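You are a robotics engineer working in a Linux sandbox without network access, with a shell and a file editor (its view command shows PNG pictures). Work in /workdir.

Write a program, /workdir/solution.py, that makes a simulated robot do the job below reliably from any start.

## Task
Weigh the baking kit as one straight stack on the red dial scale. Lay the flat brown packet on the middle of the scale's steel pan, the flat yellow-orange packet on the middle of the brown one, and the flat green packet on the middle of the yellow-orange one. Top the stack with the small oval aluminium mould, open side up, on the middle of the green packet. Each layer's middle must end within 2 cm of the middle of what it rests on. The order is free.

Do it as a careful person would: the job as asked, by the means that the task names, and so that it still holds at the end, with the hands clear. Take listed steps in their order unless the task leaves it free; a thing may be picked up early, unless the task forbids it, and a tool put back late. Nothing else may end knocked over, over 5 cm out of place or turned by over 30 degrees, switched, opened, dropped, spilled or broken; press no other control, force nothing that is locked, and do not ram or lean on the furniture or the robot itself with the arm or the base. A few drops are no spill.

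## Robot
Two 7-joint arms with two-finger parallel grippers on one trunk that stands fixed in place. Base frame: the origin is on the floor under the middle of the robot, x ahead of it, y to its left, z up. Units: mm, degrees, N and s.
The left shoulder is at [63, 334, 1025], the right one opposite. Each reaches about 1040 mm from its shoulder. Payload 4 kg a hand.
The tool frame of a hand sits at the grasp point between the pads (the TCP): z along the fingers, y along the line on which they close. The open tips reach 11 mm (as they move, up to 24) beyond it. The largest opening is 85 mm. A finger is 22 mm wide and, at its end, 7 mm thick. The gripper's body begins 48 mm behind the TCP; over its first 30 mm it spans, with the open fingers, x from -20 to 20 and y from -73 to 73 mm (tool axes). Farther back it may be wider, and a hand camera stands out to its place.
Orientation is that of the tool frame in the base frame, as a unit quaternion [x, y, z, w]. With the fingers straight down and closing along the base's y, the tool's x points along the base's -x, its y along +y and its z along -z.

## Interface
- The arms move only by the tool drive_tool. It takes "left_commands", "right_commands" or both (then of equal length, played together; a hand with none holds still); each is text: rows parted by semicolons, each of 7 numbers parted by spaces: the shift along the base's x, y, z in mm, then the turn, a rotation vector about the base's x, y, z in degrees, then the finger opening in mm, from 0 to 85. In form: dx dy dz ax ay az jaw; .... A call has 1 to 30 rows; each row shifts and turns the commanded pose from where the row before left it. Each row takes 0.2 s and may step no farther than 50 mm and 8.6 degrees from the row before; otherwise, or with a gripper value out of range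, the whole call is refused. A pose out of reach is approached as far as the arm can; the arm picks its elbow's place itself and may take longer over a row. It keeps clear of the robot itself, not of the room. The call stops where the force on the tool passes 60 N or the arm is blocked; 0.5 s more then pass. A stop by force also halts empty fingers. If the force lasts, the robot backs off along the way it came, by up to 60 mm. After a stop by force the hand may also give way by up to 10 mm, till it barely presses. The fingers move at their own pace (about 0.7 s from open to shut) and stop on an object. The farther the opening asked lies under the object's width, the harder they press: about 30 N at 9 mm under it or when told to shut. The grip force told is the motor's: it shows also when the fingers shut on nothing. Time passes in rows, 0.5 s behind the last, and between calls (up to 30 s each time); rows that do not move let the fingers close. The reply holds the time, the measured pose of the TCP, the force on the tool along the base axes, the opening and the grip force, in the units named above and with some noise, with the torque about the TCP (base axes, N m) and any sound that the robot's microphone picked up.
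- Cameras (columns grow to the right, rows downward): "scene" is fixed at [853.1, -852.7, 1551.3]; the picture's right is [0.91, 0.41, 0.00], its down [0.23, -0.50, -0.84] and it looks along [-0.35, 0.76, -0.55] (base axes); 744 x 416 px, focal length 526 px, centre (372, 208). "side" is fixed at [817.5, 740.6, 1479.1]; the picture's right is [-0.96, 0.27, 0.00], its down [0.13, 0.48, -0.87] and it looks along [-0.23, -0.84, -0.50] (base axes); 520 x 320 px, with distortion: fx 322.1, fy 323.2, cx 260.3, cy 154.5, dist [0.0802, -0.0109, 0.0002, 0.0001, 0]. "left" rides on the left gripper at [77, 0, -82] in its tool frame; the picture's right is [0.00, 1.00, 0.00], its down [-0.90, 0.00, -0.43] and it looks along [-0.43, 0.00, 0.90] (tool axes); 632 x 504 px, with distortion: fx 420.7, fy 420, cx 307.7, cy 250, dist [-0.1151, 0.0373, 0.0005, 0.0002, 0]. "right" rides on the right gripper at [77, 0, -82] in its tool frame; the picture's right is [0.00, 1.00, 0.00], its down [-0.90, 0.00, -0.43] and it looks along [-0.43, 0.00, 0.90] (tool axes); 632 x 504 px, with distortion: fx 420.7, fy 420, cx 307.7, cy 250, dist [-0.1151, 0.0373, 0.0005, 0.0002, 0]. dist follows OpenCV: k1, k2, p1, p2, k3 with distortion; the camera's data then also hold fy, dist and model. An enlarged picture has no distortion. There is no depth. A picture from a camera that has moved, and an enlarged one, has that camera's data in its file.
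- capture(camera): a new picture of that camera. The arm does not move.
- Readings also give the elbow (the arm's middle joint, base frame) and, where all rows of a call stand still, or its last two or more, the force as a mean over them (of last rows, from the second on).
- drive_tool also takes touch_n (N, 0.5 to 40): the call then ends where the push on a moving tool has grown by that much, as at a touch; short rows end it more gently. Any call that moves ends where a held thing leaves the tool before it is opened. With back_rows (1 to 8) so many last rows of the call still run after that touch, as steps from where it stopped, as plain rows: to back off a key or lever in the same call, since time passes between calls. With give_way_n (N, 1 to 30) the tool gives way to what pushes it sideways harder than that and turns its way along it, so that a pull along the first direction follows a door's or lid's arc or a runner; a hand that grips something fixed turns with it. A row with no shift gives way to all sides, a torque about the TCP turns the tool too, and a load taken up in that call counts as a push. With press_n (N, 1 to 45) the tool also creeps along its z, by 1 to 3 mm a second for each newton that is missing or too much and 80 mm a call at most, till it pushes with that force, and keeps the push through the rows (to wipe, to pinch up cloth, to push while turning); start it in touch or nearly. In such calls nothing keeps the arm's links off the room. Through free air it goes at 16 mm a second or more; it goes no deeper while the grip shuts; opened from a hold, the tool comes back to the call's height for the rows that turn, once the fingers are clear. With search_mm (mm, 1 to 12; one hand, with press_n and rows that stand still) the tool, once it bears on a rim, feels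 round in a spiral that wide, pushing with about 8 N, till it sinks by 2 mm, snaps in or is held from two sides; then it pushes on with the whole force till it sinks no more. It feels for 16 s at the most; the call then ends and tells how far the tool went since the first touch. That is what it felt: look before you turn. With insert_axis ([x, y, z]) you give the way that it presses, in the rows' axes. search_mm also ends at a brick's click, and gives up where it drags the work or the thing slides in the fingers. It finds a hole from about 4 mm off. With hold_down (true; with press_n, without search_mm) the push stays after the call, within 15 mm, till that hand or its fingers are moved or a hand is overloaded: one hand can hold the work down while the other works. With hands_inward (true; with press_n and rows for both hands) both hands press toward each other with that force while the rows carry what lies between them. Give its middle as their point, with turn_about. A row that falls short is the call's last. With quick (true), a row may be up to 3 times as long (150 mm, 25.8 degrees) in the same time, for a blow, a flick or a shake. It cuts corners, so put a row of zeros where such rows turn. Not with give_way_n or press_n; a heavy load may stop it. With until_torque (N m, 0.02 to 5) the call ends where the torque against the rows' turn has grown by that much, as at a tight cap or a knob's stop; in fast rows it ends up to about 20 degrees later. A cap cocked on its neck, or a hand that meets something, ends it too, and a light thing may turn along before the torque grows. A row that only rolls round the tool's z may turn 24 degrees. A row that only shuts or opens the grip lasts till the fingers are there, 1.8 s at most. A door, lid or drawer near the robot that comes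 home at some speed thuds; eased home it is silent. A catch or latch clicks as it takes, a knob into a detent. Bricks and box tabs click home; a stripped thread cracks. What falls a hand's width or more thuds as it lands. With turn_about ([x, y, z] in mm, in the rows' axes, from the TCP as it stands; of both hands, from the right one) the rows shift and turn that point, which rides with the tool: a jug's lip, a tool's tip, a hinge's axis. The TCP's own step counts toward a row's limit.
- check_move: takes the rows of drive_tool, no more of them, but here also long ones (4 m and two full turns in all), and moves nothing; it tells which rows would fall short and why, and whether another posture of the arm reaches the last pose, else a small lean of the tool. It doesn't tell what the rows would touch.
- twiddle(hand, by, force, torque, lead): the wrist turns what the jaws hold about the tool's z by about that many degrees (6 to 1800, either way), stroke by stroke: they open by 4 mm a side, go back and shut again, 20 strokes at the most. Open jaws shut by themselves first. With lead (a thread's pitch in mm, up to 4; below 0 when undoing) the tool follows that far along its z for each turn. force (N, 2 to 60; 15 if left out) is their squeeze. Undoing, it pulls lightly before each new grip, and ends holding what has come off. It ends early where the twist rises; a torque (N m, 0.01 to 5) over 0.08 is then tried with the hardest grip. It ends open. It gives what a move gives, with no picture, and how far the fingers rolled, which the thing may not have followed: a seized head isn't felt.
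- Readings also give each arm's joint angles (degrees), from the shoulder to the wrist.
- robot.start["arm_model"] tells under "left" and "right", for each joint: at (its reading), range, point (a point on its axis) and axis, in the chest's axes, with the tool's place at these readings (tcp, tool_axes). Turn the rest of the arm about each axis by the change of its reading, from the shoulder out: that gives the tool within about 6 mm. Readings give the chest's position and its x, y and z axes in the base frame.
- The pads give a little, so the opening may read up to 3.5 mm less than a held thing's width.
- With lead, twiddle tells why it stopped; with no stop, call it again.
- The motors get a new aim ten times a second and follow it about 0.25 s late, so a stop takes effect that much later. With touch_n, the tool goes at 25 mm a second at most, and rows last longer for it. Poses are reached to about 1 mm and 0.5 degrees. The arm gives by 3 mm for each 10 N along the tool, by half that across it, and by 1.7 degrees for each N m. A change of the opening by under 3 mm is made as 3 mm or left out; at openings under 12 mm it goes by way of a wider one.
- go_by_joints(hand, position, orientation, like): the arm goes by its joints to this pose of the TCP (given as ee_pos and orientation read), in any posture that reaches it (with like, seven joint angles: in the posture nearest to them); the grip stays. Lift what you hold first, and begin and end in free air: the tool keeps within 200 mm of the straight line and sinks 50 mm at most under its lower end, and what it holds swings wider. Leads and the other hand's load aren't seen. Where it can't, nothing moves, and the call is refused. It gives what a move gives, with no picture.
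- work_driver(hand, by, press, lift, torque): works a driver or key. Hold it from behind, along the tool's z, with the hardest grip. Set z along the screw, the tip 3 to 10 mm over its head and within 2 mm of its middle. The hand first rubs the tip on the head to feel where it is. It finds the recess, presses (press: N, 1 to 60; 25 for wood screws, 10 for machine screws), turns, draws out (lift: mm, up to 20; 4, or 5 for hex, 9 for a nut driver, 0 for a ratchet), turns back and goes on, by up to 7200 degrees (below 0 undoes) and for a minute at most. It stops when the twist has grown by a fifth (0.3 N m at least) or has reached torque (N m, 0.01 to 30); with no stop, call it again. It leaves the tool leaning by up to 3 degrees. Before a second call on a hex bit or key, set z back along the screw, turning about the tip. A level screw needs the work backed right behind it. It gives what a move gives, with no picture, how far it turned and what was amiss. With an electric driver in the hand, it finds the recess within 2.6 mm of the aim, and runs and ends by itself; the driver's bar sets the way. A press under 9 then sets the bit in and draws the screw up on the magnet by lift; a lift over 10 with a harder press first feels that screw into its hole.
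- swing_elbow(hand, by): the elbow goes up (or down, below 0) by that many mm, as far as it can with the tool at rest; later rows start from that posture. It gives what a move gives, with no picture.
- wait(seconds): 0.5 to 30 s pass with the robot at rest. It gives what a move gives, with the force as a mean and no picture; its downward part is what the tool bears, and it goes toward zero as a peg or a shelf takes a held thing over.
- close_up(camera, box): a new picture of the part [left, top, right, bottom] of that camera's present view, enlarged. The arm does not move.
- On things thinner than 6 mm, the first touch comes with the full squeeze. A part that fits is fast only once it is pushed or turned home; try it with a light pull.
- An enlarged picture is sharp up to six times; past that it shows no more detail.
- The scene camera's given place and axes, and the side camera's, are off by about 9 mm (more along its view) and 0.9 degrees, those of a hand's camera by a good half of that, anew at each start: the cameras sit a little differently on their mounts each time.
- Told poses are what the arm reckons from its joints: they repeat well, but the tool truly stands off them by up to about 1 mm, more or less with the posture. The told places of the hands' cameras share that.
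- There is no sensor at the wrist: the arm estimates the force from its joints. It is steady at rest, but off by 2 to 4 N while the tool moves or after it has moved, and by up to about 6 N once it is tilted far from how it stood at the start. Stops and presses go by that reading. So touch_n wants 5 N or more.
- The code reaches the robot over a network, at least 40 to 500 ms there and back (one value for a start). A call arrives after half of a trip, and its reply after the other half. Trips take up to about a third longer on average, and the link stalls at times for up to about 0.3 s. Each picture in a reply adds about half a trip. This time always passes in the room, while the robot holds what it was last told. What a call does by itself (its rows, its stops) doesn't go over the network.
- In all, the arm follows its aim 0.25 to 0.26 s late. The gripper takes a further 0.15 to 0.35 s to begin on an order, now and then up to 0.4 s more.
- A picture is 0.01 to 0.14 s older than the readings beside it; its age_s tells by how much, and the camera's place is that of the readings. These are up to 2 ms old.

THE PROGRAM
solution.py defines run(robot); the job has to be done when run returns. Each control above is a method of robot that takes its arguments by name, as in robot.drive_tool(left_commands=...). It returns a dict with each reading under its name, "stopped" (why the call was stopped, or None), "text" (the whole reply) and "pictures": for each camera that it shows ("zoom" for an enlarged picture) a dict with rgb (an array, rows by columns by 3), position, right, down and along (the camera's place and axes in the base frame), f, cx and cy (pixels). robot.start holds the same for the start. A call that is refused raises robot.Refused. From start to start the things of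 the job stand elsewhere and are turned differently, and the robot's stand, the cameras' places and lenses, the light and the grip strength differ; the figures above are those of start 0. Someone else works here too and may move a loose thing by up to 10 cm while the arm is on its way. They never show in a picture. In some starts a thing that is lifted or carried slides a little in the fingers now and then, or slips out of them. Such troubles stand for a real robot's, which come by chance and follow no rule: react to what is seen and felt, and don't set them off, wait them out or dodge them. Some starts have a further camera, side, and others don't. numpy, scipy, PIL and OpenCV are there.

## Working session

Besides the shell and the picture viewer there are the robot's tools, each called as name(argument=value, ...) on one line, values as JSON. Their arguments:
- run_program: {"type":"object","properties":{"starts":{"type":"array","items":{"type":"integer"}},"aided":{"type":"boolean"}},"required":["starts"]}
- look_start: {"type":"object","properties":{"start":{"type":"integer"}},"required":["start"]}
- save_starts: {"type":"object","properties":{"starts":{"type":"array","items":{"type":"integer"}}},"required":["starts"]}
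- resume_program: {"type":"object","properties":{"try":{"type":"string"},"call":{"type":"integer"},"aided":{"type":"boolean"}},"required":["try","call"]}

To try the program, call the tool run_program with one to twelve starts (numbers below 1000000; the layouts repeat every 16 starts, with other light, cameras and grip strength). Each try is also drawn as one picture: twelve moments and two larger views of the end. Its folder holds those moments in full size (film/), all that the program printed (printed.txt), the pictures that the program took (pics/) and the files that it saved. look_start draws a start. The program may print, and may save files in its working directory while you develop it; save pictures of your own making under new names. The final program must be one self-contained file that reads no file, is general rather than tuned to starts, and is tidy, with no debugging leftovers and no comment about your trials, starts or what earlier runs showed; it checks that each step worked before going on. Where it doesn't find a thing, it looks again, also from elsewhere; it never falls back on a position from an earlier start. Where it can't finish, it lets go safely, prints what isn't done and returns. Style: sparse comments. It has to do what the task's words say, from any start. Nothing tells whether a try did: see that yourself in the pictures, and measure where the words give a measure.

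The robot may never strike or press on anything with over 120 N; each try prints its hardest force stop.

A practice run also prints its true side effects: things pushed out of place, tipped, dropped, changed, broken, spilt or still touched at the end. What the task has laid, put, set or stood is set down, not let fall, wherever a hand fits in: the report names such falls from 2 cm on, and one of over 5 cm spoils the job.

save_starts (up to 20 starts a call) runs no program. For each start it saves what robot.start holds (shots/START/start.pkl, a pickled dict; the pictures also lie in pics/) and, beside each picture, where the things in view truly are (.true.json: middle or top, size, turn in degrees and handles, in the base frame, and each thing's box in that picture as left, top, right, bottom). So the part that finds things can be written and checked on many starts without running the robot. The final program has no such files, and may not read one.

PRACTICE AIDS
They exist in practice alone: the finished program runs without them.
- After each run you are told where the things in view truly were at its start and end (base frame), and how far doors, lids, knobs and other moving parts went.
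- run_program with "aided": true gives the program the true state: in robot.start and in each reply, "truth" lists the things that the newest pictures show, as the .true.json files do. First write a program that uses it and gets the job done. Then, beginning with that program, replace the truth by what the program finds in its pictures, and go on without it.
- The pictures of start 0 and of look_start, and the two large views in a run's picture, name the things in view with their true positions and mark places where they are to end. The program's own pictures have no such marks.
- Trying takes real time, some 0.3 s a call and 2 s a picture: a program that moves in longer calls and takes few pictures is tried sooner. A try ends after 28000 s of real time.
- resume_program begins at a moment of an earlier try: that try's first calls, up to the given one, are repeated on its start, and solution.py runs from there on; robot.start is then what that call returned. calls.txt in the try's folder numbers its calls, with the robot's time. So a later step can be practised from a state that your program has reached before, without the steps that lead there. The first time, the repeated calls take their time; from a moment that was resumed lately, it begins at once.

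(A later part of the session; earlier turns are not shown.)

```bash
cd /workdir && cat src/c_see.py
```

```text
# ---------------------------------------------------------------- finding things

@dataclass(frozen=True)
class Shape:
    """How a thing looks, and how it is searched for."""
    loop: np.ndarray  # outline in its own axes
    colour: tuple  # the two colour channels within the outline
    channels: tuple  # how much brightness and those two count at its edge
    grain: float  # search step
    needed: float  # least share of the outline that has to be confirmed


def packet_outline():
    loop = rounded_box(45.2, 29.2, 5, 64)
    loop[:, 1] *= 0.97 + 0.03 * (loop[:, 0] / 45) ** 2
    return lifted(loop, PACKET_HEIGHT / 2)


PACKET_LOOP = packet_outline()
SHAPES = {
    **{name: Shape(PACKET_LOOP, colour, (0.5, 1.5, 1.5), 2.2, 0.8)
       for name, colour in zip(PACKETS, ((0.46, 0.36), (0.44, 0.78), (-0.39, 0.56)))},
    MOULD: Shape(lifted(ellipse(*MOULD_RIM, 72), MOULD_HEIGHT), (0.07, 0.08), (1.5, 1.0, 1.0), 2.5, 0.8),
    'scale': Shape(lifted(rounded_box(*PAN_HALF, 30, 120), PAN_RIM), (0.15, 0.1), (1.5, 0.7, 0.7), 4.0, 0.6),
    'basket': Shape(lifted(ellipse(*BASKET_HALF, 120), BASKET_RIM), (0.89, 0.51), (0.0, 1.5, 0.5), 8.0, 0.4),
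}
MOULD_FLOOR = lifted(ellipse(50.5, 34.7, 60), 7.6)
APART = 50.0


def normals_of(loop):
    along = np.roll(loop, -1, 0) - np.roll(loop, 1, 0)
    return np.c_[along[:, 1], -along[:, 0]] / np.maximum(np.linalg.norm(along[:, :2], axis=1), 1e-9)[:, None]


def search(name, view, level, box, count=3):
    """The best places for a thing's outline in one view, if it stands flat at this level."""
    shape = SHAPES[name]
    loop, grain = shape.loop, shape.grain
    radius = int(np.linalg.norm(loop[:, :2], axis=1).max() / grain) + 2
    xs, ys = (np.arange(lo - radius * grain, hi + radius * grain, grain / 2) for lo, hi in box)
    grid = np.stack(np.broadcast_arrays(xs[None], ys[:, None], level + loop[0, 2]), -1)
    pixels = view.project(grid)
    seen = view.shows(pixels[::2, ::2]).astype(np.float32)
    if seen.sum() < radius ** 2:
        return []
    rows, columns = (np.flatnonzero(seen.any(axis)) for axis in (1, 0))
    crop = tuple(slice(max(k[0] - radius // 2, 0), k[-1] + radius // 2) for k in (rows, columns))
    top = cv2.pyrDown(sample(view.tone, pixels))[crop] * np.float32(shape.channels)
    seen, grid = seen[crop], grid[::2, ::2][crop]
    gx, gy = (cv2.Sobel(top, cv2.CV_32F, *order) / 8 for order in ((1, 0), (0, 1)))
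    xx, yy, xy = (cv2.GaussianBlur((a * b).sum(2), (0, 0), 0.7) for a, b in ((gx, gx), (gy, gy), (gx, gy)))
    fields = [f * seen / (xx + yy + 0.04 ** 2) for f in (xx - yy, 2 * xy)] + [seen]
    best, best_yaw = np.zeros_like(seen), np.zeros_like(seen)
    for yaw in np.arange(-90, 90, 7.5):
        outline = loop @ spin('z', yaw).T
        nx, ny = normals_of(outline).T
        u, v = (np.round(outline[:, :2] / grain).astype(int) + radius).T
        sums = []
        for field, weight in zip(fields, (nx * nx - ny * ny, 2 * nx * ny, 1.0)):
            kernel = np.zeros((2 * radius + 1,) * 2, np.float32)
            np.add.at(kernel, (v, u), weight / len(loop))
            sums.append(cv2.filter2D(field, -1, kernel, borderType=cv2.BORDER_CONSTANT))
        score = (sums[0] + sums[1]) / np.maximum(0.7 * sums[2] + 0.3, 0.75)
        best_yaw[score > best] = yaw
        best = np.maximum(best, score)
    found = []
    for _ in range(count):
        v, u = np.unravel_index(best.argmax(), best.shape)
        if best[v, u] < 0.35:
            break
        found.append(flat(name, (*grid[v, u, :2], level), float(best_yaw[v, u]), float(best[v, u])))
        cv2.circle(best, (int(u), int(v)), radius // 3, 0, -1)
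    return found


def in_sight(thing, view, points):
    """Which points a view shows; those down in the mould only through its opening."""
    shown = view.shows(view.project(thing.world(points)))
    if points is MOULD_FLOOR:
        toward = (view.pos - thing.pos) @ thing.axes - points
        at_rim = points + toward * (MOULD_HEIGHT - points[:, 2:]) / toward[:, 2:]
        shown &= np.linalg.norm(at_rim[:, :2] / MOULD_RIM, axis=1) < 0.9
    return shown


def edges_near(thing, view, points, reach):
    """For points of a loop: where the picture has an edge within reach (mm) across it."""
    pixels = view.project(thing.world(points))
    normals = normals_of(pixels)
    per_mm = view.focal[0] / np.linalg.norm(thing.world(points[0] * (0, 0, 1)) - view.pos)
    span = max(reach * per_mm, 2.5)
    steps = np.arange(-math.ceil(span) - 1, math.ceil(span) + 1.1, 0.5)
    along = normals[:, ::-1] * (1, -1)
    lines = pixels[:, None] + steps[None, :, None] * normals[:, None]
    profile = sum(sample(view.soft, lines + k * along[:, None]) for k in (-1.5, 0, 1.5))
    profile = opponent(profile / profile.mean((1, 2), keepdims=True)) * SHAPES[thing.name].channels
    strength = np.linalg.norm(profile[:, 2:] - profile[:, :-2], axis=2)
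    steps = steps[1:-1]
    peak = np.zeros_like(strength, bool)
    peak[:, 1:-1] = (strength[:, 1:-1] >= strength[:, 2:]) & (strength[:, 1:-1] > strength[:, :-2])
    pick = (peak * np.sqrt(strength) * np.exp(-0.5 * (steps / span) ** 2)).argmax(1)
    shown = in_sight(thing, view, points)
    good = shown & (pick > 0) & (strength[np.arange(len(pick)), pick] > 0.035)
    close = good & (abs(steps[pick]) <= max(1.1, 1.2 * per_mm))
    return points[good], (pixels + steps[pick, None] * normals)[good], normals[good], close.mean(), shown.mean()


def support(thing, view):
    """The share of the outline in sight that a view confirms, less if little is in sight."""
    *_, close, shown = edges_near(thing, view, SHAPES[thing.name].loop, 3)
    return close / max(shown, 0.3) * min(1, 0.5 + shown)


def lying(rise, lean=0.0):
    """How unsure the place of a lying thing is: shifts along its own axes, then turns about them."""
    return np.array([30, 30, rise, lean, lean, 20.0])


def fit(thing, views, spread, reach=6.0):
    """Settle a thing's outline on the edges that lie within reach (mm)."""
    def moved(x):
        shift, turn = np.split(x * spread, 2)
        return replace(thing, pos=thing.world(shift), axes=thing.axes @ turned(turn))

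    x, loops = np.zeros(6), [SHAPES[thing.name].loop] + [MOULD_FLOOR] * (thing.name == MOULD)
    for span in (reach, reach, 0.6 * reach, 3, 2):
        edges = [(view, *edges_near(moved(x), view, loop, span)[:3]) for view in views for loop in loops]

        def misses(x):
            now = moved(x)
            return np.concatenate([((view.project(now.world(points)) - pixels) * normals).sum(1)
                                   for view, points, pixels, normals in edges])

        for _ in range(3):
            miss = misses(x)
            if len(miss) < 12:
                return replace(thing, score=0.0)
            weight = 0.4 / np.sqrt(1 + (miss / max(1.0, 1.5 * np.median(abs(miss)))) ** 2)
            slope = np.column_stack([(misses(x + step) - miss) / 0.01 for step in 0.01 * np.eye(6)]) * weight[:, None]
            x = x - np.linalg.solve(slope.T @ slope + np.eye(6), slope.T @ (miss * weight) + x)
    return replace(moved(x), score=max(support(moved(x), view) for view in views))


def name_by_colour(thing, view):
    """Which thing of this shape has the colour that is seen within its outline, if any."""
    loop = SHAPES[thing.name].loop
    pixels = view.project(thing.world(np.vstack([loop * (k, k, 1) for k in (0.65, 0.75, 0.85)])))
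    pixels = pixels[view.shows(pixels)]
    if len(pixels) < 20:
        return None
    colours = opponent(np.log(sample(view.soft, pixels[None])[0] - GLOW + 4))
    light, *colour = np.median(colours, 0)
    even = np.mean(np.linalg.norm(colours[:, 1:] - colour, axis=1) < 0.25)
    miss, name = min((math.dist(colour, shape.colour), name) for name, shape in SHAPES.items() if shape.loop is loop)
    return name if miss < 0.3 and even > 0.45 and 3.1 < light < 5.4 else None


def sightings(name, views, level, box, spread, count=1):
    """Up to count distinct things of this shape, best first, each confirmed by two views if there are two."""
    shape, found = SHAPES[name], []
    guesses = [(guess, view) for view in views for guess in search(name, view, level, box, count + 2)]
    for guess, view in sorted(guesses, key=lambda pair: -pair[0].score)[:10 * count]:
        if any(guess.away(other) < (APART if other.score > 0.95 else 8) for _, other in found):
            continue
        thing = fit(guess, [view], spread, 2 * shape.grain + 2)
        thing.name = name_by_colour(thing, view)
        if thing.score < shape.needed or not thing.name:
            continue
        tries = [(fit(thing, [other], lying(1), 8), other) for other in views]
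        agreeing = [other for near, other in tries if near.score > 0.8 * shape.needed and near.away(thing) < 14
                    and name_by_colour(near, other) == thing.name]
        if len(agreeing) >= min(2, len(views)):
            thing = fit(thing, agreeing, spread)
            if thing.score > shape.needed:
                found.append((thing.score ** 3 * (2 + math.log(len(agreeing))), thing))
    found = [thing for _, thing in sorted(found, key=lambda pair: -pair[0])]
    return [thing for i, thing in enumerate(found) if all(thing.away(other) > APART for other in found[:i])][:count]


class Ground:
    """Where the counter is bare, from how dark and colourless it looks."""
    STEP, ORIGIN, SIZE = 8.0, np.array([250.0, -900.0]), (110, 226)

    def __init__(self, views, level, packets):
        cells = np.stack(np.indices(self.SIZE), -1) * self.STEP + self.ORIGIN
        shown, dark = np.zeros(self.SIZE), np.zeros(self.SIZE)
        for view in views:
            pixels = view.project(np.dstack([cells, np.full(self.SIZE, level)]))
            light, redness, greenness = np.moveaxis(sample(cv2.GaussianBlur(view.tone, (0, 0), 3), pixels), -1, 0)
            seen = view.shows(pixels)
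            shown += seen
            dark += seen & (light < math.log(125)) & (redness < 0.3) & (greenness - redness < 0.2)
        for packet in packets:
            local = (cells - packet.pos[:2]) @ packet.axes[:2, :2]
            under = (abs(local) < (56, 40)).all(-1)
            dark[under] = shown[under] = 1
        bare = cv2.medianBlur(np.uint8((dark > 0.65 * shown) & (dark > 0)), 3)
        self.room = cv2.distanceTransform(np.pad(bare, 1), cv2.DIST_L2, 5)[1:-1, 1:-1] * self.STEP
        self.passable = cv2.medianBlur(np.uint8(dark > 0), 3) > 0
        self.spots = cells[::4, ::4][self.room[::4, ::4] > 70]

    def at(self, grid, points):
        index = np.round((np.asarray(points)[..., :2] - self.ORIGIN) / self.STEP).astype(int)
        index = np.clip(index, 0, np.array(self.SIZE) - 1)
        return grid[index[..., 0], index[..., 1]]
```

```bash
cd /workdir && cat src/d_plan.py
```

```text
# ---------------------------------------------------------------- planning

HOVER = 55.0
DRAG_OPENING = 26.0


def hand_balls(opening):
    """The hand as balls [x, y, z, radius] in the tool frame."""
    half, tip = opening / 2, tip_reach(opening)
    joint, knuckle = np.array([half + 25, tip - 51]), np.array([61, -63 - 0.28 * opening])
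    finger = [(half + 4.5, tip - 5.5, 5.5), (half + 5.5, tip - 18, 6.5), (half + 7, tip - 32, 8),
              (*joint, 9), (*(joint + knuckle) / 2, 10), (*knuckle, 10)]
    balls = [(x, side * y, z, r) for y, z, r in finger for x in (-6, 6) for side in (-1, 1)]
    balls += [(0, y, -78, 28) for y in (-20, 20)] + [(62, y, -153, 24) for y in (-28, 0, 28)]
    balls += [(0, 0, z, r) for z, r in ((-115, 42), (-155, 41), (-195, 41), (-235, 44), (-275, 54), (-310, 62))]
    return np.array(balls + [(85, 0, -96, 22), (55, 0, -112, 14)])


def load_balls(held):
    if held.name == MOULD:
        points = np.vstack([lifted(ellipse(*MOULD_RIM, 12), MOULD_HEIGHT - 3), lifted(ellipse(*MOULD_BASE, 8), 3)])
        return lifted(held.world(points), 3)
    return lifted(held.world(lifted(rounded_box(37, 22, 3, 12), 6)), 6)


def blocks_of(thing):
    """A thing as boxes (middle, axes, half sizes)."""
    if thing.name == 'basket':
        ring = ellipse(BASKET_HALF[0] + 8, BASKET_HALF[1] + 8, 16)
        parts = [((*(a + b) / 2, 42), math.degrees(math.atan2(*(b - a)[::-1])), (np.linalg.norm(b - a) / 2, 2, 30))
                 for a, b in zip(ring, np.roll(ring, 1, 0))]
        parts += [((side * 198, 0, 80), 0, (14, 45, 14)) for side in (-1, 1)]
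    elif thing.name == 'scale':
        (a, b), middle = PAN_HALF, (PAN_FLOOR + PAN_RIM) / 2
        parts = [((0, 0, 95), 0, (75, 83, 95)), ((0, 0, PAN_FLOOR - 5), 0, (a, b, 5))]
        parts += [((side * (a - 3), 0, middle), 0, (4, b, 8)) for side in (-1, 1)]
        parts += [((0, side * (b - 3), middle), 0, (a, 4, 8)) for side in (-1, 1)]
    elif thing.name == MOULD:
        parts = [((0, 0, MOULD_HEIGHT / 2), 0, (*MOULD_RIM, MOULD_HEIGHT / 2))]
    else:
        parts = [((0, 0, PACKET_HEIGHT / 2), 0, (42, 28, PACKET_HEIGHT / 2))]
    return [(thing.world(middle), thing.axes @ spin('z', yaw), half) for middle, yaw, half in parts]


class Obstacles:
    def __init__(self, blocks):
        middles, axes, self.halves = (np.array(part, float) for part in zip(*blocks))
        self.axes, self.offsets = np.hstack(axes), np.einsum('kj,kji->ki', middles, axes)

    def clearance(self, poses, balls):
        points = poses[:, None, :3] + balls[:, :3] @ axes_of(poses).transpose(0, 2, 1)
        beyond = abs((points @ self.axes).reshape(len(poses), len(balls), -1, 3) - self.offsets) - self.halves
        x, y, z = np.moveaxis(beyond, -1, 0)
        outside = np.sqrt(np.maximum(x, 0) ** 2 + np.maximum(y, 0) ** 2 + np.maximum(z, 0) ** 2)
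        return ((outside + np.minimum(np.maximum(np.maximum(x, y), z), 0)).min(2) - balls[:, 3]).min(1)


def grips_of(name):
    """Ways to hold a level thing, as rows [pose relative to it, opening before, cost]."""
    rows = []
    if name == MOULD:
        slope = (MOULD_RIM[1] - MOULD_BASE[1]) / MOULD_HEIGHT
        roll = math.atan(slope)
        for side, tilt, (opening, cost) in itertools.product((-1, 1), (20, 28, 35, 42, 48), ((36, 0), (26, 8))):
            ahead, below = tip_corner(7.5, tilt)
            height = 10 + below * math.cos(roll)
            wall = MOULD_BASE[1] + slope * height - 3.7
            rows.append((-ahead - 3, side * wall, height, 0, tilt, -side * math.degrees(roll), opening, cost))
    else:
        for back, tilt, (opening, cost) in itertools.product((0, 14, -14), (20, 35, 42, 50), ((74, 0), (65, 8))):
            ahead, below = tip_corner(PACKET_WIDTH, tilt)
            rows.append((-ahead - 1 - back, 0, below + 1.2, 0, tilt, 0, opening, cost + abs(back)))
    rows = np.array(rows)
    rows[:, 7] += 0.2 * abs(rows[:, 4] - 38)
    return rows


def presses_of():
    """Ways to set two fingertips on the middle of a packet, as rows like those of grips."""
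    rows = []
    for heading, tilt in itertools.product(range(-180, 180, 15), (15, 30, 42, 54)):
        ahead, below = tip_corner(DRAG_OPENING, tilt)
        rows.append((*(-ahead * direction(heading)[:2]), PACKET_HEIGHT + below, heading, tilt, 0, DRAG_OPENING, 0.3 * tilt))
    return np.array(rows)


@dataclass
class Move:
    """What a hand is to do with a thing: kind is 'stack', 'shift' (lift it to goal) or 'drag' (slide it there)."""
    cost: float
    kind: str
    hand: str
    local: np.ndarray
    opening: float
    yaw: float
    goal: Thing = None


class Scene:
    """What is known of the counter, and what the arms can do there."""

    def __init__(self, chest):
        self.shoulder = {hand: np.array(chest, float) + SHOULDER * (1, SIDE[hand], 1) for hand in HANDS}
        self.things, self.level, self.ground = {}, None, None
        self.failed = []

    def set_level(self, level):
        for thing in self.things.values():
            thing.pos = thing.pos + (0, 0, level - self.level)
        self.level = level

    def on_pan(self, name):
        thing, scale = self.things.get(name), self.things['scale']
        return thing is not None and thing.away(scale) < 130 and thing.pos[2] > scale.pos[2] + PAN_FLOOR - 40

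    def under(self, name):
        return self.things.get(('scale', *LAYERS)[LAYERS.index(name)], self.things['scale'])

    def seat(self, name):
        """Where a layer is to go: on the one under it, and toward the middle of the pan."""
        scale, under = self.things['scale'], self.under(name)
        middle = (under.pos + scale.pos)[:2] / 2 if under.away(scale) < 12 else under.pos[:2]
        height = self.level + PAN_FLOOR + LAYERS.index(name) * PACKET_HEIGHT
        return flat(name, (*middle, height), wrap(under.yaw, 90 if under is scale else 180))

    def seated(self, name):
        thing = self.things.get(name)
        return (thing is not None and thing.away(self.under(name)) < 12 and thing.lean < 12
                and abs(thing.pos[2] - self.seat(name).pos[2]) < 14)

    def missing_layers(self):
        return list(itertools.dropwhile(self.seated, LAYERS)) if 'scale' in self.things else list(LAYERS)

    def obstacles(self, without=(), above=-np.inf):
        """The counter and the known things, but for those named and those that end below a height."""
        blocks = [block for name, thing in self.things.items() if name not in without for block in blocks_of(thing)]
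        blocks = [(middle, axes, half) for middle, axes, half in blocks if middle[2] + half[2] > above]
        return Obstacles(blocks + [((0, 0, self.level - (500 if above < self.level else 550)), np.eye(3), (3000, 3000, 500))])

    def strain(self, hand, poses):
        """How hard poses are on the arm with its elbow up; infinite where it cannot take them."""
        fingers = axes_of(poses)[..., 2]
        arm = poses[:, :3] - TOOL * fingers - self.shoulder[hand]
        span = np.linalg.norm(arm, axis=1)
        along = arm / span[:, None]
        side = np.cross((0, 0, 1.0), along)
        side /= np.linalg.norm(side, axis=1, keepdims=True)
        cos = np.clip((span ** 2 + FOREARM ** 2 - UPPER_ARM ** 2) / (2 * span * FOREARM), -1, 1)
        sin = np.sqrt(1 - cos ** 2)
        out, aside, up = ((fingers * axis).sum(1) for axis in (along, side, np.cross(along, side)))
        bend = np.degrees(np.arccos(np.clip(out * cos - up * sin, -1, 1)))
        twist = abs(np.degrees(np.arctan2(aside, -out * sin - up * cos)))
        turn = abs(poses[:, 3] - np.degrees(np.arctan2(arm[:, 1], arm[:, 0])))
        spare = np.min([(718 - span) / 45, (span - 300) / 60, (arm[:, 0] - 130) / 60,
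                        (bend - 12) / 15, (108 - bend) / 10, (135 - twist) / 25, (135 - turn) / 15], 0)
        upright = np.clip((FOREARM + 70 - np.linalg.norm(arm - (0, 0, UPPER_ARM), axis=1)) / 70, 0, 1.2)
        return np.where(spare < 0, np.inf, 25 * np.maximum(1 - spare, 0) ** 2 + 20 * upright ** 2)

    def costs(self, hand, rows, pos, yaw, name, without=()):
        """What it costs to bring the hand down to each of these poses on a thing at pos and yaw."""
        poses = placed(rows[:, :6], pos, yaw)
        path = np.stack([poses, backed(poses, 20), backed(poses, HOVER), raised(poses, 30), raised(poses, HOVER)], 1)
        cost = self.strain(hand, path.reshape(-1, 6)).reshape(len(rows), -1).max(1)
        for pose in self.failed:
            cost[np.linalg.norm(poses - pose, axis=1) < 12] += 60
        if np.isfinite(cost).any():
            obstacles = self.obstacles((name, *without), pos[2] + 7)
            for opening in set(rows[np.isfinite(cost), 6]):
                pick = np.isfinite(cost) & (rows[:, 6] == opening)
                gap = obstacles.clearance(path[pick].reshape(-1, 6), hand_balls(opening)).reshape(pick.sum(), -1).min(1)
                cost[pick] += np.where(gap < 1, np.inf, 0.15 * np.maximum(16 - gap, 0) ** 2)
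        return cost

    def stack_costs(self, hand, rows, name):
        """For each grip, the cost of laying the thing on its seat, and the yaw that it gets there."""
        seat, turns = self.seat(name), np.array([0, -15, 15, -30, 30, -50, 50, -70, 70, 90, 180])
        costs = [self.costs(hand, rows, seat.pos, seat.yaw + turn, name, LAYERS) + 1.5 * abs(wrap(turn, 180)) for turn in turns]
        return np.min(costs, 0), seat.yaw + turns[np.argmin(costs, 0)]

    def best_hold(self, kind, thing, rows, later, ends=(0, 180)):
        """The cheapest of the rows on this thing, from either end; later holds each hand's further costs."""
        moves = []
        for (hand, further), yaw in itertools.product(later.items(), thing.yaw + np.array(ends)):
            usable = rows[np.isfinite(further)]
            if len(usable):
                cost = self.costs(hand, usable, thing.pos, yaw, thing.name) + usable[:, 7] + further[np.isfinite(further)]
                moves.append(Move(cost.min(), kind, hand, usable[cost.argmin(), :6], usable[cost.argmin(), 6], yaw))
        return min((move for move in moves if np.isfinite(move.cost)), key=lambda move: move.cost, default=None)

    def gap_around(self, thing, stops):
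        """How near a thing comes to the others when it lies at each of these places."""
        poses = np.c_[stops, np.tile((thing.yaw, 0, 0), (len(stops), 1))]
        return self.obstacles((thing.name,), thing.pos[2] + 3).clearance(poses, load_balls(in_tool(thing, np.r_[thing.pos, poses[0, 3:]])))

    def free_places(self, name, near):
        """Level places for a thing on the bare counter, those nearest to some points first."""
        spots = self.ground.spots
        for spot in spots[np.argsort(sum(np.linalg.norm(spots - point[:2], axis=1) for point in near))]:
            for yaw in (0, 45, -45, 90):
                goal = flat(name, (*spot, self.level), yaw)
                if self.gap_around(goal, goal.pos[None])[0] > 25:
                    yield goal

    def shifts(self, thing, onward):
        rows = grips_of(thing.name)
        for goal in self.free_places(thing.name, (thing.pos, self.things['scale'].pos)):
            later = onward(goal)
            for yaw in (goal.yaw, goal.yaw + 180) if later else ():
                laying = {hand: self.costs(hand, rows, goal.pos, yaw, thing.name) for hand in HANDS}
                move = self.best_hold('shift', thing, rows, laying)
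                if move:
                    yield replace(move, cost=move.cost + later.cost + 80, goal=flat(thing.name, goal.pos, yaw))

    def drags(self, thing, onward):
        rows = presses_of()
        for distance, angle in itertools.product((45, 75, 110, 150, 200, 260, 330), range(0, 360, 20)):
            stops = np.linspace(thing.pos, thing.pos + distance * direction(angle), 1 + distance // 12)
            goal, gap = replace(thing, pos=stops[-1]), self.gap_around(thing, stops)
            if (self.ground.at(self.ground.room, goal.pos) < 55 or not self.ground.at(self.ground.passable, stops).all()
                    or gap[-1] < 20 or gap.min() < min(10, gap[0] - 0.5)):
                continue
            later = onward(goal)
            if later:
                sliding = {hand: np.max([self.costs(hand, rows, stop, thing.yaw, thing.name) for stop in stops[::-3]], 0)
                           for hand in HANDS}
                move = self.best_hold('drag', thing, rows, sliding, ends=(0,))
                if move:
                    yield replace(move, cost=move.cost + 2 * later.cost + 0.1 * distance + 30, goal=goal)

    def plan(self, name, to_stack):
        """The next move that brings a thing toward its seat, or else off the pan."""
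        thing, rows = self.things[name], grips_of(name)
        stacking = {hand: self.stack_costs(hand, rows, name)[0] for hand in HANDS}

        def direct(place):
            return self.best_hold('stack', place, rows, stacking)

        def anyhow(place):
            return self.best_hold('shift', place, rows, dict.fromkeys(HANDS, np.zeros(len(rows))))

        slides = name in PACKETS and thing.pos[2] < self.level + 6
        moves = [move for move in [direct(thing)] if move and to_stack]
        for options in (self.drags(thing, direct) if slides else (), self.shifts(thing, direct) if anyhow(thing) else ()):
            if all(move.cost > 70 for move in moves):
                moves += itertools.islice(options, 25)
        if slides and not moves:
            moves += itertools.islice(self.drags(thing, anyhow), 25)
        if not moves:
            raise Trouble(f'no hand can get at the {name}')
        return min(moves, key=lambda move: move.cost)

    def route(self, hand, start, goal, balls, without=()):
        """Poses from start to goal that keep the hand and its load well clear of everything known."""
        obstacles, front = self.obstacles(without), self.ground.spots[:, 0].min()
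        turns = [start[3:], goal[3:], np.r_[0, (start[4:] + goal[4:]) / 2]]
        places = list(itertools.product(front + np.array([-20, 70]), SIDE[hand] * np.arange(-200, 600, 140),
                                        self.level + np.array([140, 250, 350])))
        vias = [np.r_[place, turn] for place in places for turn in turns]
        for end, height, inward in itertools.product((start, goal), (0, 60, 130, 220, 300), (0, 0.12, 0.25)):
            vias.append(end + np.r_[inward * (self.shoulder[hand] - end[:3])[:2], height, 0, 0, 0])
        vias = np.array(vias)
        vias = vias[np.isfinite(self.strain(hand, vias)) & (obstacles.clearance(vias, balls) > 15)]
        nodes = np.vstack([start, goal, vias])
        change = nodes[:, None] - nodes
        length = np.linalg.norm(change[..., :3], axis=2) + 1.5 * np.linalg.norm(change[..., 3:], axis=2) + 40
        length[1, 1] = 0
        least = np.minimum(obstacles.clearance(nodes, balls) - 3, 10)

        def risk(i, j):
            path = between(nodes[i], nodes[j], 16)
            strain = self.strain(hand, path[3 * (i == 0):len(path) - 3 * (j == 1)]).sum()
            if not np.isfinite(strain):
                return strain
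            gap = obstacles.clearance(path, balls)
            if (gap < np.linspace(least[i], least[j], len(path))).any():
                return np.inf
            return 0.3 * strain + 0.1 * (np.maximum(35 - gap, 0) ** 2).sum()

        queue, done = [(0.0, 0.0, (0,), True)], set()
        for _ in range(8000):
            if not queue:
                break
            _, cost, path, checked = heapq.heappop(queue)
            if path[-1] in done:
                continue
            if not checked:
                cost += risk(*path[-2:])
                if np.isfinite(cost):
                    heapq.heappush(queue, (cost + 1.3 * length[path[-1], 1], cost, path, True))
            elif path[-1] == 1:
                return nodes[list(path[1:])]
            else:
                done.add(path[-1])
                for node in set(range(len(nodes))) - done:
                    further = cost + length[path[-1], node]
                    heapq.heappush(queue, (further + 1.3 * length[node, 1], further, path + (node,), False))
        raise Trouble('no clear way for the hand')
```

```bash
cd /workdir && sed -n 1,420p src/e_job.py
```

```text
# ---------------------------------------------------------------- the arms

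class Arms:
    """Moves, grips and pictures of the two hands."""

    def __init__(self, robot):
        self.robot, self.state = robot, robot.start
        self.jaw = dict.fromkeys(HANDS, 85.0)
        self.corrections = dict.fromkeys(HANDS, ())

    def pose(self, hand):
        return pose_of(self.state[hand + '_ee_pos'], Rotation.from_quat(self.state[hand + '_orientation']).as_matrix())

    def width(self, hand):
        return self.state[hand + '_width']

    def wound(self, hand):
        joints = self.state[hand + '_joint angles']
        return joints[1] < -20 or max(map(abs, joints)) > 155

    def look(self, hand):
        picture = self.robot.capture(camera=hand)['pictures'][hand]
        return View(picture, hand, self.width(hand), *self.corrections[hand])

    def commands(self, hand, rows):
        return {hand + '_commands': '; '.join(' '.join(f'{v:.3f}' for v in (*row, self.jaw[hand])) for row in rows)}

    def drive(self, hand, poses, pace, **options):
        """Go through poses in straight lines; return why the arm stopped, if it did."""
        rows = []
        for start, end in itertools.pairwise([self.pose(hand), *poses]):
            path = between(start, end, pace)
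            axes = Rotation.from_matrix(axes_of(path))
            rows += [*np.c_[np.diff(path[:, :3], axis=0), (axes[1:] * axes[:-1].inv()).as_rotvec(degrees=True)], np.zeros(6)]
        for first in range(0, len(rows) - 1, 30):
            commands = self.commands(hand, rows[:-1][first:first + 30])
            if pace > 20 and 'fall short' in self.robot.check_move(**commands)['text']:
                return 'out of reach'
            self.state = self.robot.drive_tool(**commands, **options)
            if self.state['stopped']:
                return self.state['stopped']
        return None

    def move(self, hand, poses, pace):
        for way in (poses, poses[-1:]):
            stopped = self.drive(hand, way, pace)
            miss = abs(self.pose(hand) - poses[-1]).max()
            if stopped or miss > 15:
                break
            if miss < 4:
                return
        raise Trouble(f'the {hand} hand did not get there: {stopped or "it fell short"}')

    def swing(self, hand, pose):
        quaternion = Rotation.from_matrix(axes_of(pose)).as_quat()
        self.state = self.robot.go_by_joints(hand=hand, position=pose[:3].tolist(), orientation=quaternion.tolist(),
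                                             like=READY_JOINTS)

    def set_jaw(self, hand, opening):
        self.jaw[hand] = opening
        self.state = self.robot.drive_tool(**self.commands(hand, np.zeros((1, 6))))

    def open_to(self, hand, opening):
        if abs(self.width(hand) - opening) > 3:
            self.set_jaw(hand, opening)

    def feel_down(self, hand, pose, beyond):
        """Sink toward pose, and some way below, until a touch; return the height over pose, or None without one."""
        last = np.inf
        for _ in range(4):
            if not self.drive(hand, [raised(pose, -beyond)], 3, touch_n=5.5):
                return None
            height = self.pose(hand)[2] - pose[2]
            if height < 3 or last - height < 2:
                break
            last = height
        return height


# ---------------------------------------------------------------- the job

PARK = (600, 470, 1240, 0, 22)
OVERVIEWS = [(470, 500, 1270, -35, 45), (560, 330, 1280, 0, 50), (540, 60, 1240, 40, 55), (640, 150, 1270, -30, 25)]
WORK_AREA = ((400, 1020), (-750, 750))
IN_FINGERS = np.array([15, 3, 6, 3, 12, 5.0])
WIDE = 74.0


def for_hand(hand, pose):
    return np.r_[pose, 0.0] * (1, SIDE[hand], 1, SIDE[hand], 1, 1)


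def around(thing, distance):
    return [(v - distance, v + distance) for v in thing.pos[:2]]


class Job:
    def __init__(self, robot):
        self.arms, self.scene = Arms(robot), Scene(robot.start['chest position'])
        self.things = self.scene.things
        self.hand, self.held, self.release = HANDS[0], None, None
        self.doubtful = set()

    # -- getting about

    def balls(self):
        hand = hand_balls(max(self.arms.jaw[self.hand], self.arms.width(self.hand)))
        return np.vstack([hand, load_balls(self.held)]) if self.held else hand

    def travel(self, hand, pose):
        if hand != self.hand:
            self.park()
            self.hand = hand
        start, path = self.arms.pose(hand), [pose]
        if abs(pose - start).max() < 2:
            return
        if self.scene.ground:
            path = self.scene.route(hand, start, pose, self.balls(), [self.held.name] if self.held else [])
        self.arms.move(hand, path, 26 if self.held else 40)

    def park(self):
        self.unwind()
        self.travel(self.hand, for_hand(self.hand, PARK))

    def unwind(self):
        """If the arm has drifted toward the end of a joint, raise it and swing it back to its usual posture."""
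        if self.arms.wound(self.hand):
            pose = for_hand(self.hand, PARK)
            pose[1] = np.clip(self.arms.pose(self.hand)[1], -abs(pose[1]), abs(pose[1]))
            with contextlib.suppress(Trouble):
                self.travel(self.hand, pose)
            if self.arms.pose(self.hand)[2] > pose[2] - 50:
                self.arms.swing(self.hand, pose)

    def lookouts(self, hand, point):
        """Poses from which the hand's camera sees a point from different sides."""
        toward = point - self.scene.shoulder[hand]
        bearing, obstacles = math.degrees(math.atan2(toward[1], toward[0])), self.scene.obstacles()
        poses = []
        for heading in bearing + np.array([0, 45, -45]):
            options = np.array([np.r_[point - back * direction(heading) + (0, 0, up), heading, tilt, 0] for back, up, tilt
                                in ((60, 190, 32), (130, 170, 45), (60, 300, 32), (220, 200, 55), (200, 340, 50))])
            poses += list(options[(self.scene.strain(hand, options) < 20) & (obstacles.clearance(options, hand_balls(85)) > 40)][:1])
        return poses

    def look_from(self, hand, pose, opening=85.0):
        self.arms.jaw[hand] = min(opening, self.arms.jaw[hand])
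        self.travel(hand, pose)
        self.arms.open_to(hand, opening)
        return self.arms.look(hand)

    # -- finding things

    def note(self, thing):
        """Keep a sighting, set level on the counter, in the basket or on the stack if that is where it rests."""
        scale, name = self.things.get('scale'), thing.name
        heights = [0, BASKET_FLOOR, *(PAN_FLOOR + PACKET_HEIGHT * np.arange(4))] if name in LAYERS else [0]
        height = min(self.scene.level + np.array(heights), key=lambda z: abs(z - thing.pos[2]))
        if name not in LAYERS or (abs(height - thing.pos[2]) < 5 and thing.lean < 6):
            thing = flat(name, (*thing.pos[:2], height), thing.yaw, thing.score)
        if name == 'scale' and scale and scale.away(thing) > 6:
            turn = spin('z', wrap(thing.yaw - scale.yaw, 180))
            for layer in [self.things[layer] for layer in LAYERS if self.scene.on_pan(layer)]:
                layer.pos, layer.axes = thing.pos + turn @ (layer.pos - scale.pos), turn @ layer.axes
        self.things[name] = thing
        self.doubtful.discard(name)

    def candidates(self, name, views, box):
        """Things of this shape that lie on the counter, in the basket or on the pan."""
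        level, count = self.scene.level, 4 if name in PACKETS else 1
        if name not in LAYERS:
            return sightings(name, views, level, box, lying(1))
        found = sightings(name, views, level + (12 if name == MOULD else 4), box, lying(10, 3), count)
        found += sightings(name, views, level + PAN_FLOOR + 18, around(self.things['scale'], 90), lying(14, 5), count)
        return sorted((thing for thing in found if thing.pos[2] > level - 6), key=lambda thing: -round(thing.score, 1))

    def relocate(self, name, view):
        """Measure a thing anew in a view, also if it has moved; tell whether it was there."""
        known = self.things[name]
        thing = fit(known, [view], lying(2, 2) if name in LAYERS else lying(1), 8)
        if thing.score < 1.1 * SHAPES[name].needed or name_by_colour(thing, view) != name:
            thing = next((t for t in self.candidates(name, [view], around(known, 170)) if t.name == name), None)
        if thing:
            self.note(thing)
        else:
            self.doubtful.add(name)
        return thing is not None

    def inspect(self, hand, name, pose, opening):
        """Look at a thing from just above a pose at it, so that the fingers hide little; tell whether it is there."""
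        obstacles = self.scene.obstacles()
        for up, back, jaw in ((0, 0, WIDE), (0, 40, WIDE), (0, 80, opening), (45, 0, WIDE), (55, 110, opening), (0, 0, opening)):
            above = backed(pose, HOVER + up) - np.r_[back * direction(pose[3]), 0, 0, 0]
            if np.isfinite(self.scene.strain(hand, above[None])) and obstacles.clearance(above[None], hand_balls(jaw)) > 8:
                break
        return self.relocate(name, self.look_from(hand, above, jaw))

    def overview(self, points=()):
        views = []
        for hand in sorted(HANDS, key=lambda hand: hand != self.hand):
            for pose in [for_hand(hand, pose) for pose in OVERVIEWS] + [p for point in points for p in self.lookouts(hand, point)]:
                views.append(self.look_from(hand, pose))
        self.park()
        return views

    def first_survey(self):
        """Look over the counter with both hands, and learn from the views how their cameras sit."""
        start = self.arms.robot.start['pictures']
        for hand in HANDS[::-1]:
            self.arms.swing(hand, for_hand(hand, OVERVIEWS[0]))
        views, points = self.overview(), []
        views += [View(start[hand], hand) for hand in HANDS if hand in start]
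        for hand in HANDS:
            own = [view for view in views if view.hand == hand]
            error, seen = calibrate(own)
            points.append(seen)
            self.arms.corrections[hand] = error, white_balance(own)
            for view in own:
                view.correct(*self.arms.corrections[hand])
        level = counter_height(np.vstack(points))
        scales = sightings('scale', views, level, WORK_AREA, lying(12)) if level else []
        if not scales:
            raise Trouble('the scale is not to be seen')
        packets = sightings(PACKETS[0], views, level, WORK_AREA, lying(12), 3)
        self.scene.level = float(np.median([level] + [thing.pos[2] for thing in scales + packets]))
        self.note(scales[0])
        self.take_stock(views, packets)

    def take_stock(self, views, packets):
        for thing in packets[::-1] + self.candidates(MOULD, views, WORK_AREA)[:1] + self.candidates('basket', views, WORK_AREA):
            self.note(thing)
        self.scene.ground = Ground(views, self.scene.level, [packet for packet in packets if packet.pos[2] < self.scene.level + 7])

    def find_again(self, name):
        """Look for a thing near where it was, and then all over the counter."""
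        known, scale = self.things.get(name), self.things['scale']
        if known:
            middle = known.world(SHAPES[name].loop.mean(0))
            for pose in self.lookouts(self.hand, middle):
                if self.relocate(name, self.look_from(self.hand, pose)):
                    return
        views = self.overview([middle] if known else [scale.pos + (0, y, 0) for y in (-170, 170)])
        for thing in self.candidates('scale', views, WORK_AREA):
            self.note(thing)
        self.take_stock(views, self.candidates(PACKETS[0], views, WORK_AREA))
        if name in self.doubtful or name not in self.things:
            raise Trouble(f'the {name} is not to be seen')

    # -- handling

    def holds(self, name):
        low, high = (3, 15) if name == MOULD else (PACKET_WIDTH - 3.5, PACKET_WIDTH + 3.5)
        return low < self.arms.width(self.hand) < high

    def check_hold(self):
        """See how the thing lies in the fingers now; return the view with that thing masked."""
        view, pose = self.arms.look(self.hand), self.arms.pose(self.hand)
        expected = in_room(self.held, pose)
        guesses = [replace(expected, pos=expected.world((slide, 0, 0)), axes=expected.axes @ spin('y', pitch))
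                   for slide, pitch in itertools.product((0, -12, 12), (0, -14, 14))]
        thing = max((fit(guess, [view], IN_FINGERS, 7) for guess in guesses), key=lambda t: round(t.score, 1))
        if not self.holds(thing.name) or thing.score < 0.5:
            raise Trouble(f'the {thing.name} is not in the fingers as it was')
        self.held = in_tool(thing, pose)
        view.hide(view.project(thing.world(SHAPES[thing.name].loop)))
        return view

    def grasp(self, move, thing):
        hand, scene = move.hand, self.scene
        pose = placed(move.local, thing.pos, move.yaw)
        on_counter = thing.name in PACKETS and thing.pos[2] < scene.level + 3
        lift = tip_corner(PACKET_WIDTH, pose[4])[1] - tip_corner(move.opening, pose[4])[1] + 1.2 if on_counter else 0
        self.arms.move(hand, [backed(pose, 35)], 12)
        height = self.arms.feel_down(hand, raised(pose, -lift), 8 if on_counter else 0)
        if height is not None:
            if height > 6:
                scene.failed.append(pose)
                raise Trouble(f'something is in the way at the {thing.name}')
            pose = raised(pose, height + (0 if on_counter else 2))
            self.arms.move(hand, [pose], 5)
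            if on_counter:
                scene.set_level(scene.level + height)
        self.arms.set_jaw(hand, 0 if thing.name == MOULD else PACKET_WIDTH - 6)
        if not self.holds(thing.name):
            self.arms.set_jaw(hand, move.opening)
            raise Trouble(f'the fingers missed the {thing.name}')
        self.held, self.release = in_tool(flat(thing.name, self.things[thing.name].pos, move.yaw), pose), move.opening
        self.arms.move(hand, [raised(pose, HOVER)], 10)
        self.check_hold()

    def laying_pose(self, goal):
        """The pose that lays the held thing on goal (None for its seat), as level as the arm can."""
        name, level = self.held.name, pose_of(np.zeros(3), self.held.axes.T)
        rows = []
        for change in range(-36, 37, 6):
            pose = level + (0, 0, 0, 0, change, 0)
            pose[:3] = -axes_of(pose) @ self.held.pos + (0, 0, 40 * abs(math.sin(math.radians(change))))
            rows.append((*pose, self.release, 4 * abs(change)))
        rows = np.array(rows)
        if goal:
            costs, yaws = self.scene.costs(self.hand, rows, goal.pos, goal.yaw, name), np.full(len(rows), goal.yaw)
        else:
            goal, (costs, yaws) = self.scene.seat(name), self.scene.stack_costs(self.hand, rows, name)
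        best = np.argmin(costs + rows[:, 7])
        return placed(rows[best, :6], goal.pos, yaws[best]) if np.isfinite(costs[best]) else None

    def lay(self, goal):
        hand, name = self.hand, self.held.name
        for height in (HOVER - 15, 14, 14):
            pose = self.laying_pose(goal)
            if pose is None:
                raise Trouble(f'the {name} cannot be laid there as it is held')
            if height > 20:
                self.travel(hand, raised(pose, height))
            elif abs(raised(pose, height) - self.arms.pose(hand)).max() > 3:
                self.arms.move(hand, [raised(pose, height)], 8)
            else:
                break
            self.check_hold()
        pose = self.laying_pose(goal)
        height = self.arms.feel_down(hand, pose, 22)
        if height is None or not self.holds(name):
            raise Trouble(f'the {name} did not come to rest')
        self.let_go()
        self.inspect(hand, name, raised(pose, height), self.release)

    def let_go(self):
        pose = self.arms.pose(self.hand)
        thing, self.held = in_room(self.held, pose), None
        self.note(flat(thing.name, thing.pos, thing.yaw))
        self.doubtful.add(thing.name)
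        self.arms.set_jaw(self.hand, self.release)
        self.arms.move(self.hand, [backed(pose, HOVER)], 10)

    def stack(self):
        """Carry the held thing to the scale, look at what it is to rest on, and lay it there."""
        name, pose = self.held.name, self.laying_pose(None)
        if pose is None:
            raise Trouble(f'the {name} cannot reach the stack as it is held')
        middle = self.scene.seat(name).pos
        self.travel(self.hand, np.r_[middle[:2] - 0.6 * (pose - middle[[0, 1, 2, 2, 2, 2]])[:2] - 145 * direction(pose[3])[:2],
                                     raised(pose, 110)[2:]])
        view = self.check_hold()
        under = ['scale'] + list(LAYERS[:LAYERS.index(name)][-1:])
        if not all(self.relocate(other, view) for other in under) or self.scene.missing_layers()[0] != name:
            raise Trouble('the stack is not as it was left')
        self.lay(None)

    def put_aside(self):
        """Set the held thing down by feel on the nearest free place."""
        hand, name = self.hand, self.held.name
        for place in itertools.islice(self.scene.free_places(name, [self.arms.pose(hand)]), 400):
            for goal in (place, flat(name, place.pos, place.yaw + 180)):
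                pose = self.laying_pose(goal)
                if pose is not None:
                    self.travel(hand, raised(pose, HOVER))
                    self.arms.feel_down(hand, pose, 22)
                    return self.let_go()
        raise Trouble(f'there is no place for the {name}')

    def drag(self, move, thing):
        hand, pose = move.hand, placed(move.local, thing.pos, move.yaw)
        self.arms.move(hand, [raised(pose, 20)], 12)
        height = self.arms.feel_down(hand, pose, 7)
        if height is None or height > 6:
            self.scene.failed.append(pose)
            raise Trouble(f'the fingers did not land on the {thing.name}')
        end = self.arms.pose(hand) + np.r_[(move.goal.pos - thing.pos)[:2], np.zeros(4)]
        self.arms.drive(hand, [self.arms.pose(hand), end], 8, press_n=7, insert_axis=[0, 0, -1])
        end = self.arms.pose(hand)
        self.things[thing.name] = replace(thing, pos=thing.pos + np.r_[(end - pose)[:2], 0])
        self.arms.move(hand, [raised(end, HOVER)], 12)
        self.inspect(hand, thing.name, end, move.opening)

    def advance(self, name, to_stack):
        """Bring a thing one move nearer to where it belongs."""
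        self.doubtful.add(name)
        move, before = self.scene.plan(name, to_stack), self.things[name]
        pose = placed(move.local, before.pos, move.yaw)
        self.scene.failed.append(pose)
        if not self.inspect(move.hand, name, pose, move.opening):
            return
        self.scene.failed.pop()
        thing = self.things[name]
        turn = wrap(thing.yaw - before.yaw, 180)
        if math.dist(thing.pos, before.pos) > 8 or abs(turn) > 6:
            return
        move.yaw += turn
        self.doubtful.add(name)
        self.arms.open_to(move.hand, move.opening)
        self.travel(move.hand, backed(pose, HOVER))
        if move.kind == 'drag':
            return self.drag(move, thing)
        self.grasp(move, thing)
        return self.stack() if move.kind == 'stack' else self.lay(move.goal)

    def withdraw(self):
        """After trouble: note a thing that has left the fingers, and get the hand into free air."""
        pose = self.arms.pose(self.hand)
        if self.held:
            self.arms.set_jaw(self.hand, self.arms.jaw[self.hand])
        if self.held and not self.holds(self.held.name):
            thing, self.held = in_room(self.held, pose), None
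            over_pan = thing.away(self.things['scale']) < PAN_HALF[0] and thing.pos[2] > self.scene.level + PAN_FLOOR - 20
            self.things[thing.name] = flat(thing.name, (*thing.pos[:2], self.scene.level + PAN_FLOOR * over_pan), thing.yaw)
            self.doubtful.add(thing.name)
            self.arms.set_jaw(self.hand, self.release)
        if self.scene.ground and self.scene.obstacles([self.held.name] if self.held else []).clearance(pose[None], self.balls()) < 15:
            self.arms.drive(self.hand, [raised(pose, HOVER)], 10)

    def confirm(self):
        """Look at the finished stack from a little way off."""
        top = self.things[MOULD].world((0, 0, MOULD_HEIGHT))
        view = self.look_from(self.hand, [*self.lookouts(self.hand, top), self.arms.pose(self.hand)][0])
        return self.relocate('scale', view) and self.relocate(MOULD, view) and not self.scene.missing_layers()

    def step(self):
        """Do the next thing that is needed; tell whether the job is done."""
```

```bash
cd /workdir && sed -n 421,900p src/e_job.py; cat src/z_dev.py
```

```text
        if not self.scene.ground:
            return self.first_survey()
        if self.held:
            return self.put_aside()
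        self.unwind()
        todo = self.scene.missing_layers()
        unsure = [name for name in ('scale', *LAYERS) if name in self.doubtful or name not in self.things]
        if unsure:
            return self.find_again(unsure[0])
        if not todo:
            return self.confirm()
        in_the_way = [name for name in todo[1:] if self.scene.on_pan(name)]
        if in_the_way:
            return self.advance(max(in_the_way, key=lambda name: self.things[name].pos[2]), False)
        return self.advance(todo[0], True)

    def work(self):
        troubles = (Trouble, self.arms.robot.Refused)
        for _ in range(45):
            try:
                if self.step():
                    return True
            except troubles as trouble:
                print(f'Trouble: {trouble}')
                with contextlib.suppress(*troubles):
                    self.withdraw()
        return False

    def finish(self):
        """Set down whatever is still held, and take the hands away."""
        with contextlib.suppress(Trouble, self.arms.robot.Refused):
            if self.held:
                self.arms.feel_down(self.hand, np.r_[self.arms.pose(self.hand)[:2], self.scene.level, self.arms.pose(self.hand)[3:]], 0)
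                self.let_go()
            self.park()


def run(robot):
    job = Job(robot)
    done = job.work()
    job.finish()
    if done:
        print('Done: the packets and the mould are stacked on the scale.')
    else:
        print('Not done: ' + (', '.join(job.scene.missing_layers()) or 'the last check of the stack'))


# ======== dev logging (not in the final program)
import time as _time, pickle as _pickle, traceback as _tb
_LOG = open('log.txt', 'w', buffering=1)
np.set_printoptions(precision=1, suppress=True, linewidth=200)
_TN = {'brown packet': 'cornstarch', 'yellow packet': 'muscovado', 'green packet': 'pandan', 'mould': 'llanera', 'scale': 'dial', 'basket': 'rattan'}
_truth = {}
_n = [0]; _cap = [0]; _looks = []
def _log(*a): print('[%d]' % _n[0], *a, file=_LOG)
class _Spy:
    def __init__(s, r): s._r = r; s.start = r.start; s.Refused = r.Refused
    def __getattr__(s, k):
        f = getattr(s._r, k)
        def g(**kw):
            out = f(**kw); _n[0] += 1
            if 'truth' in out and k == 'capture':
                _truth.clear(); _truth.update({t['name'].split()[0]: t for t in out['truth']})
            if k == 'capture': _cap[0] += 1
            if k == 'check_move':
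                if 'every row' not in out['text']: _log('  check', out['text'][:300])
            elif k != 'capture':
                h = kw.get('hand') or ('left' if 'left_commands' in kw else 'right')
                p = pose_of(out[h + '_ee_pos'], Rotation.from_quat(out[h + '_orientation']).as_matrix())
                _log('  ', k[:5], h[0], p, 'w', out[h + '_width'], out[h + '_grasp_force'], 'F', out[h + '_contact_force'], 'q', np.round(out[h + '_joint angles']).astype(int).tolist(),
                     't', out['clock'], {a: b for a, b in kw.items() if a in ('touch_n', 'press_n')} or '', (out['stopped'] or '')[:200], [l for l in out['text'].split('\n') if 'sound' in l.lower() or 'heard' in l.lower()] or '')
            return out
        return g
def _vs(name, t):
    s = '%s %s yaw %.1f lean %.1f s%.2f' % (name, t.pos, t.yaw, t.lean, t.score)
    T = _truth.get(_TN[name])
    if T and T.get('centre') and name in LAYERS:
        c = t.world((0, 0, 6 if name in PACKETS else 18.5))
        s += ' ERR %s yaw %.1f truetilt %s' % (c - T['centre'], wrap(t.yaw - (T.get('yaw') or 0) - (90 if name in PACKETS else 0), 180), T.get('tilt'))
    return s
def _wrap(cls, name, after=None, before=None):
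    f = getattr(cls, name)
    def g(self, *a, **k):
        if before: before(self, *a)
        out = f(self, *a, **k)
        if after: after(self, out, *a)
        return out
    setattr(cls, name, g)
_wrap(Job, 'note', after=lambda s, o, t: _log('NOTE', _vs(t.name, t)))
def _rel(s, o, n, v):
    t = s.things[n]; _log('RELOC', n, o)
_wrap(Job, 'relocate', after=_rel)
_wrap(Job, 'check_hold', after=lambda s, o: _log('HELD', _vs(s.held.name, in_room(s.held, s.arms.pose(s.hand))), 'local', s.held.pos))
_wrap(Scene, 'plan', after=lambda s, m, *a: _log('PLAN', a, m.kind, m.hand, 'c%.0f' % m.cost, m.local, m.opening, m.yaw, m.goal and (m.goal.pos, m.goal.yaw)))
_wrap(Scene, 'route', after=lambda s, o, *a: _log('ROUTE', o.round().tolist()))
_wrap(Arms, 'feel_down', after=lambda s, o, *a: _log('FEEL', o))
_wrap(Arms, 'swing', before=lambda s, *a: _log('>> swing'))
for _m in ('find_again', 'put_aside', 'confirm', 'withdraw', 'stack', 'lay'):
    _wrap(Job, _m, before=lambda s, *a, _m=_m: _log('>>', _m, [x for x in a if isinstance(x, str)] or ''))
_wrap(Job, 'first_survey', after=lambda s, o: _log('SURVEY level', s.scene.level, {h: m[0].round(2).tolist() for h, m in s.arms.corrections.items()}, [m[1].round(2).tolist() for m in s.arms.corrections.values()]))
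def _keep(s, kind, t):
    _looks.append(dict(kind=kind, cap=_cap[0], hand=s.hand, width=s.arms.width(s.hand), mount=s.arms.corrections[s.hand][0], name=t.name, pos=t.pos, axes=t.axes,
                       pose=s.arms.pose(s.hand), truth=_truth.get(_TN[t.name])))
    _pickle.dump(_looks, open('looks.pkl', 'wb'))
_wrap(Job, 'relocate', after=lambda s, o, n, v: _keep(s, 'held-view' if s.held else 'free', s.things[n]))
_wrap(Job, 'check_hold', after=lambda s, o: _keep(s, 'held', in_room(s.held, s.arms.pose(s.hand))))
_init = Trouble.__init__
def _ti(s, *a): _log('TROUBLE', *a); _init(s, *a)
Trouble.__init__ = _ti
_run = run
def run(robot):
    try: _run(_Spy(robot))
    except Exception:
        _log(_tb.format_exc()); raise
import builtins as _b
_np = [0]
def print(*a, **k):
    if k.get('file') or not str(a[0]).startswith('Trouble') or _np[0] < 4: _b.print(*[str(x)[:130] if not k.get('file') else x for x in a], **k)
    if not k.get('file'): _np[0] += 1
```

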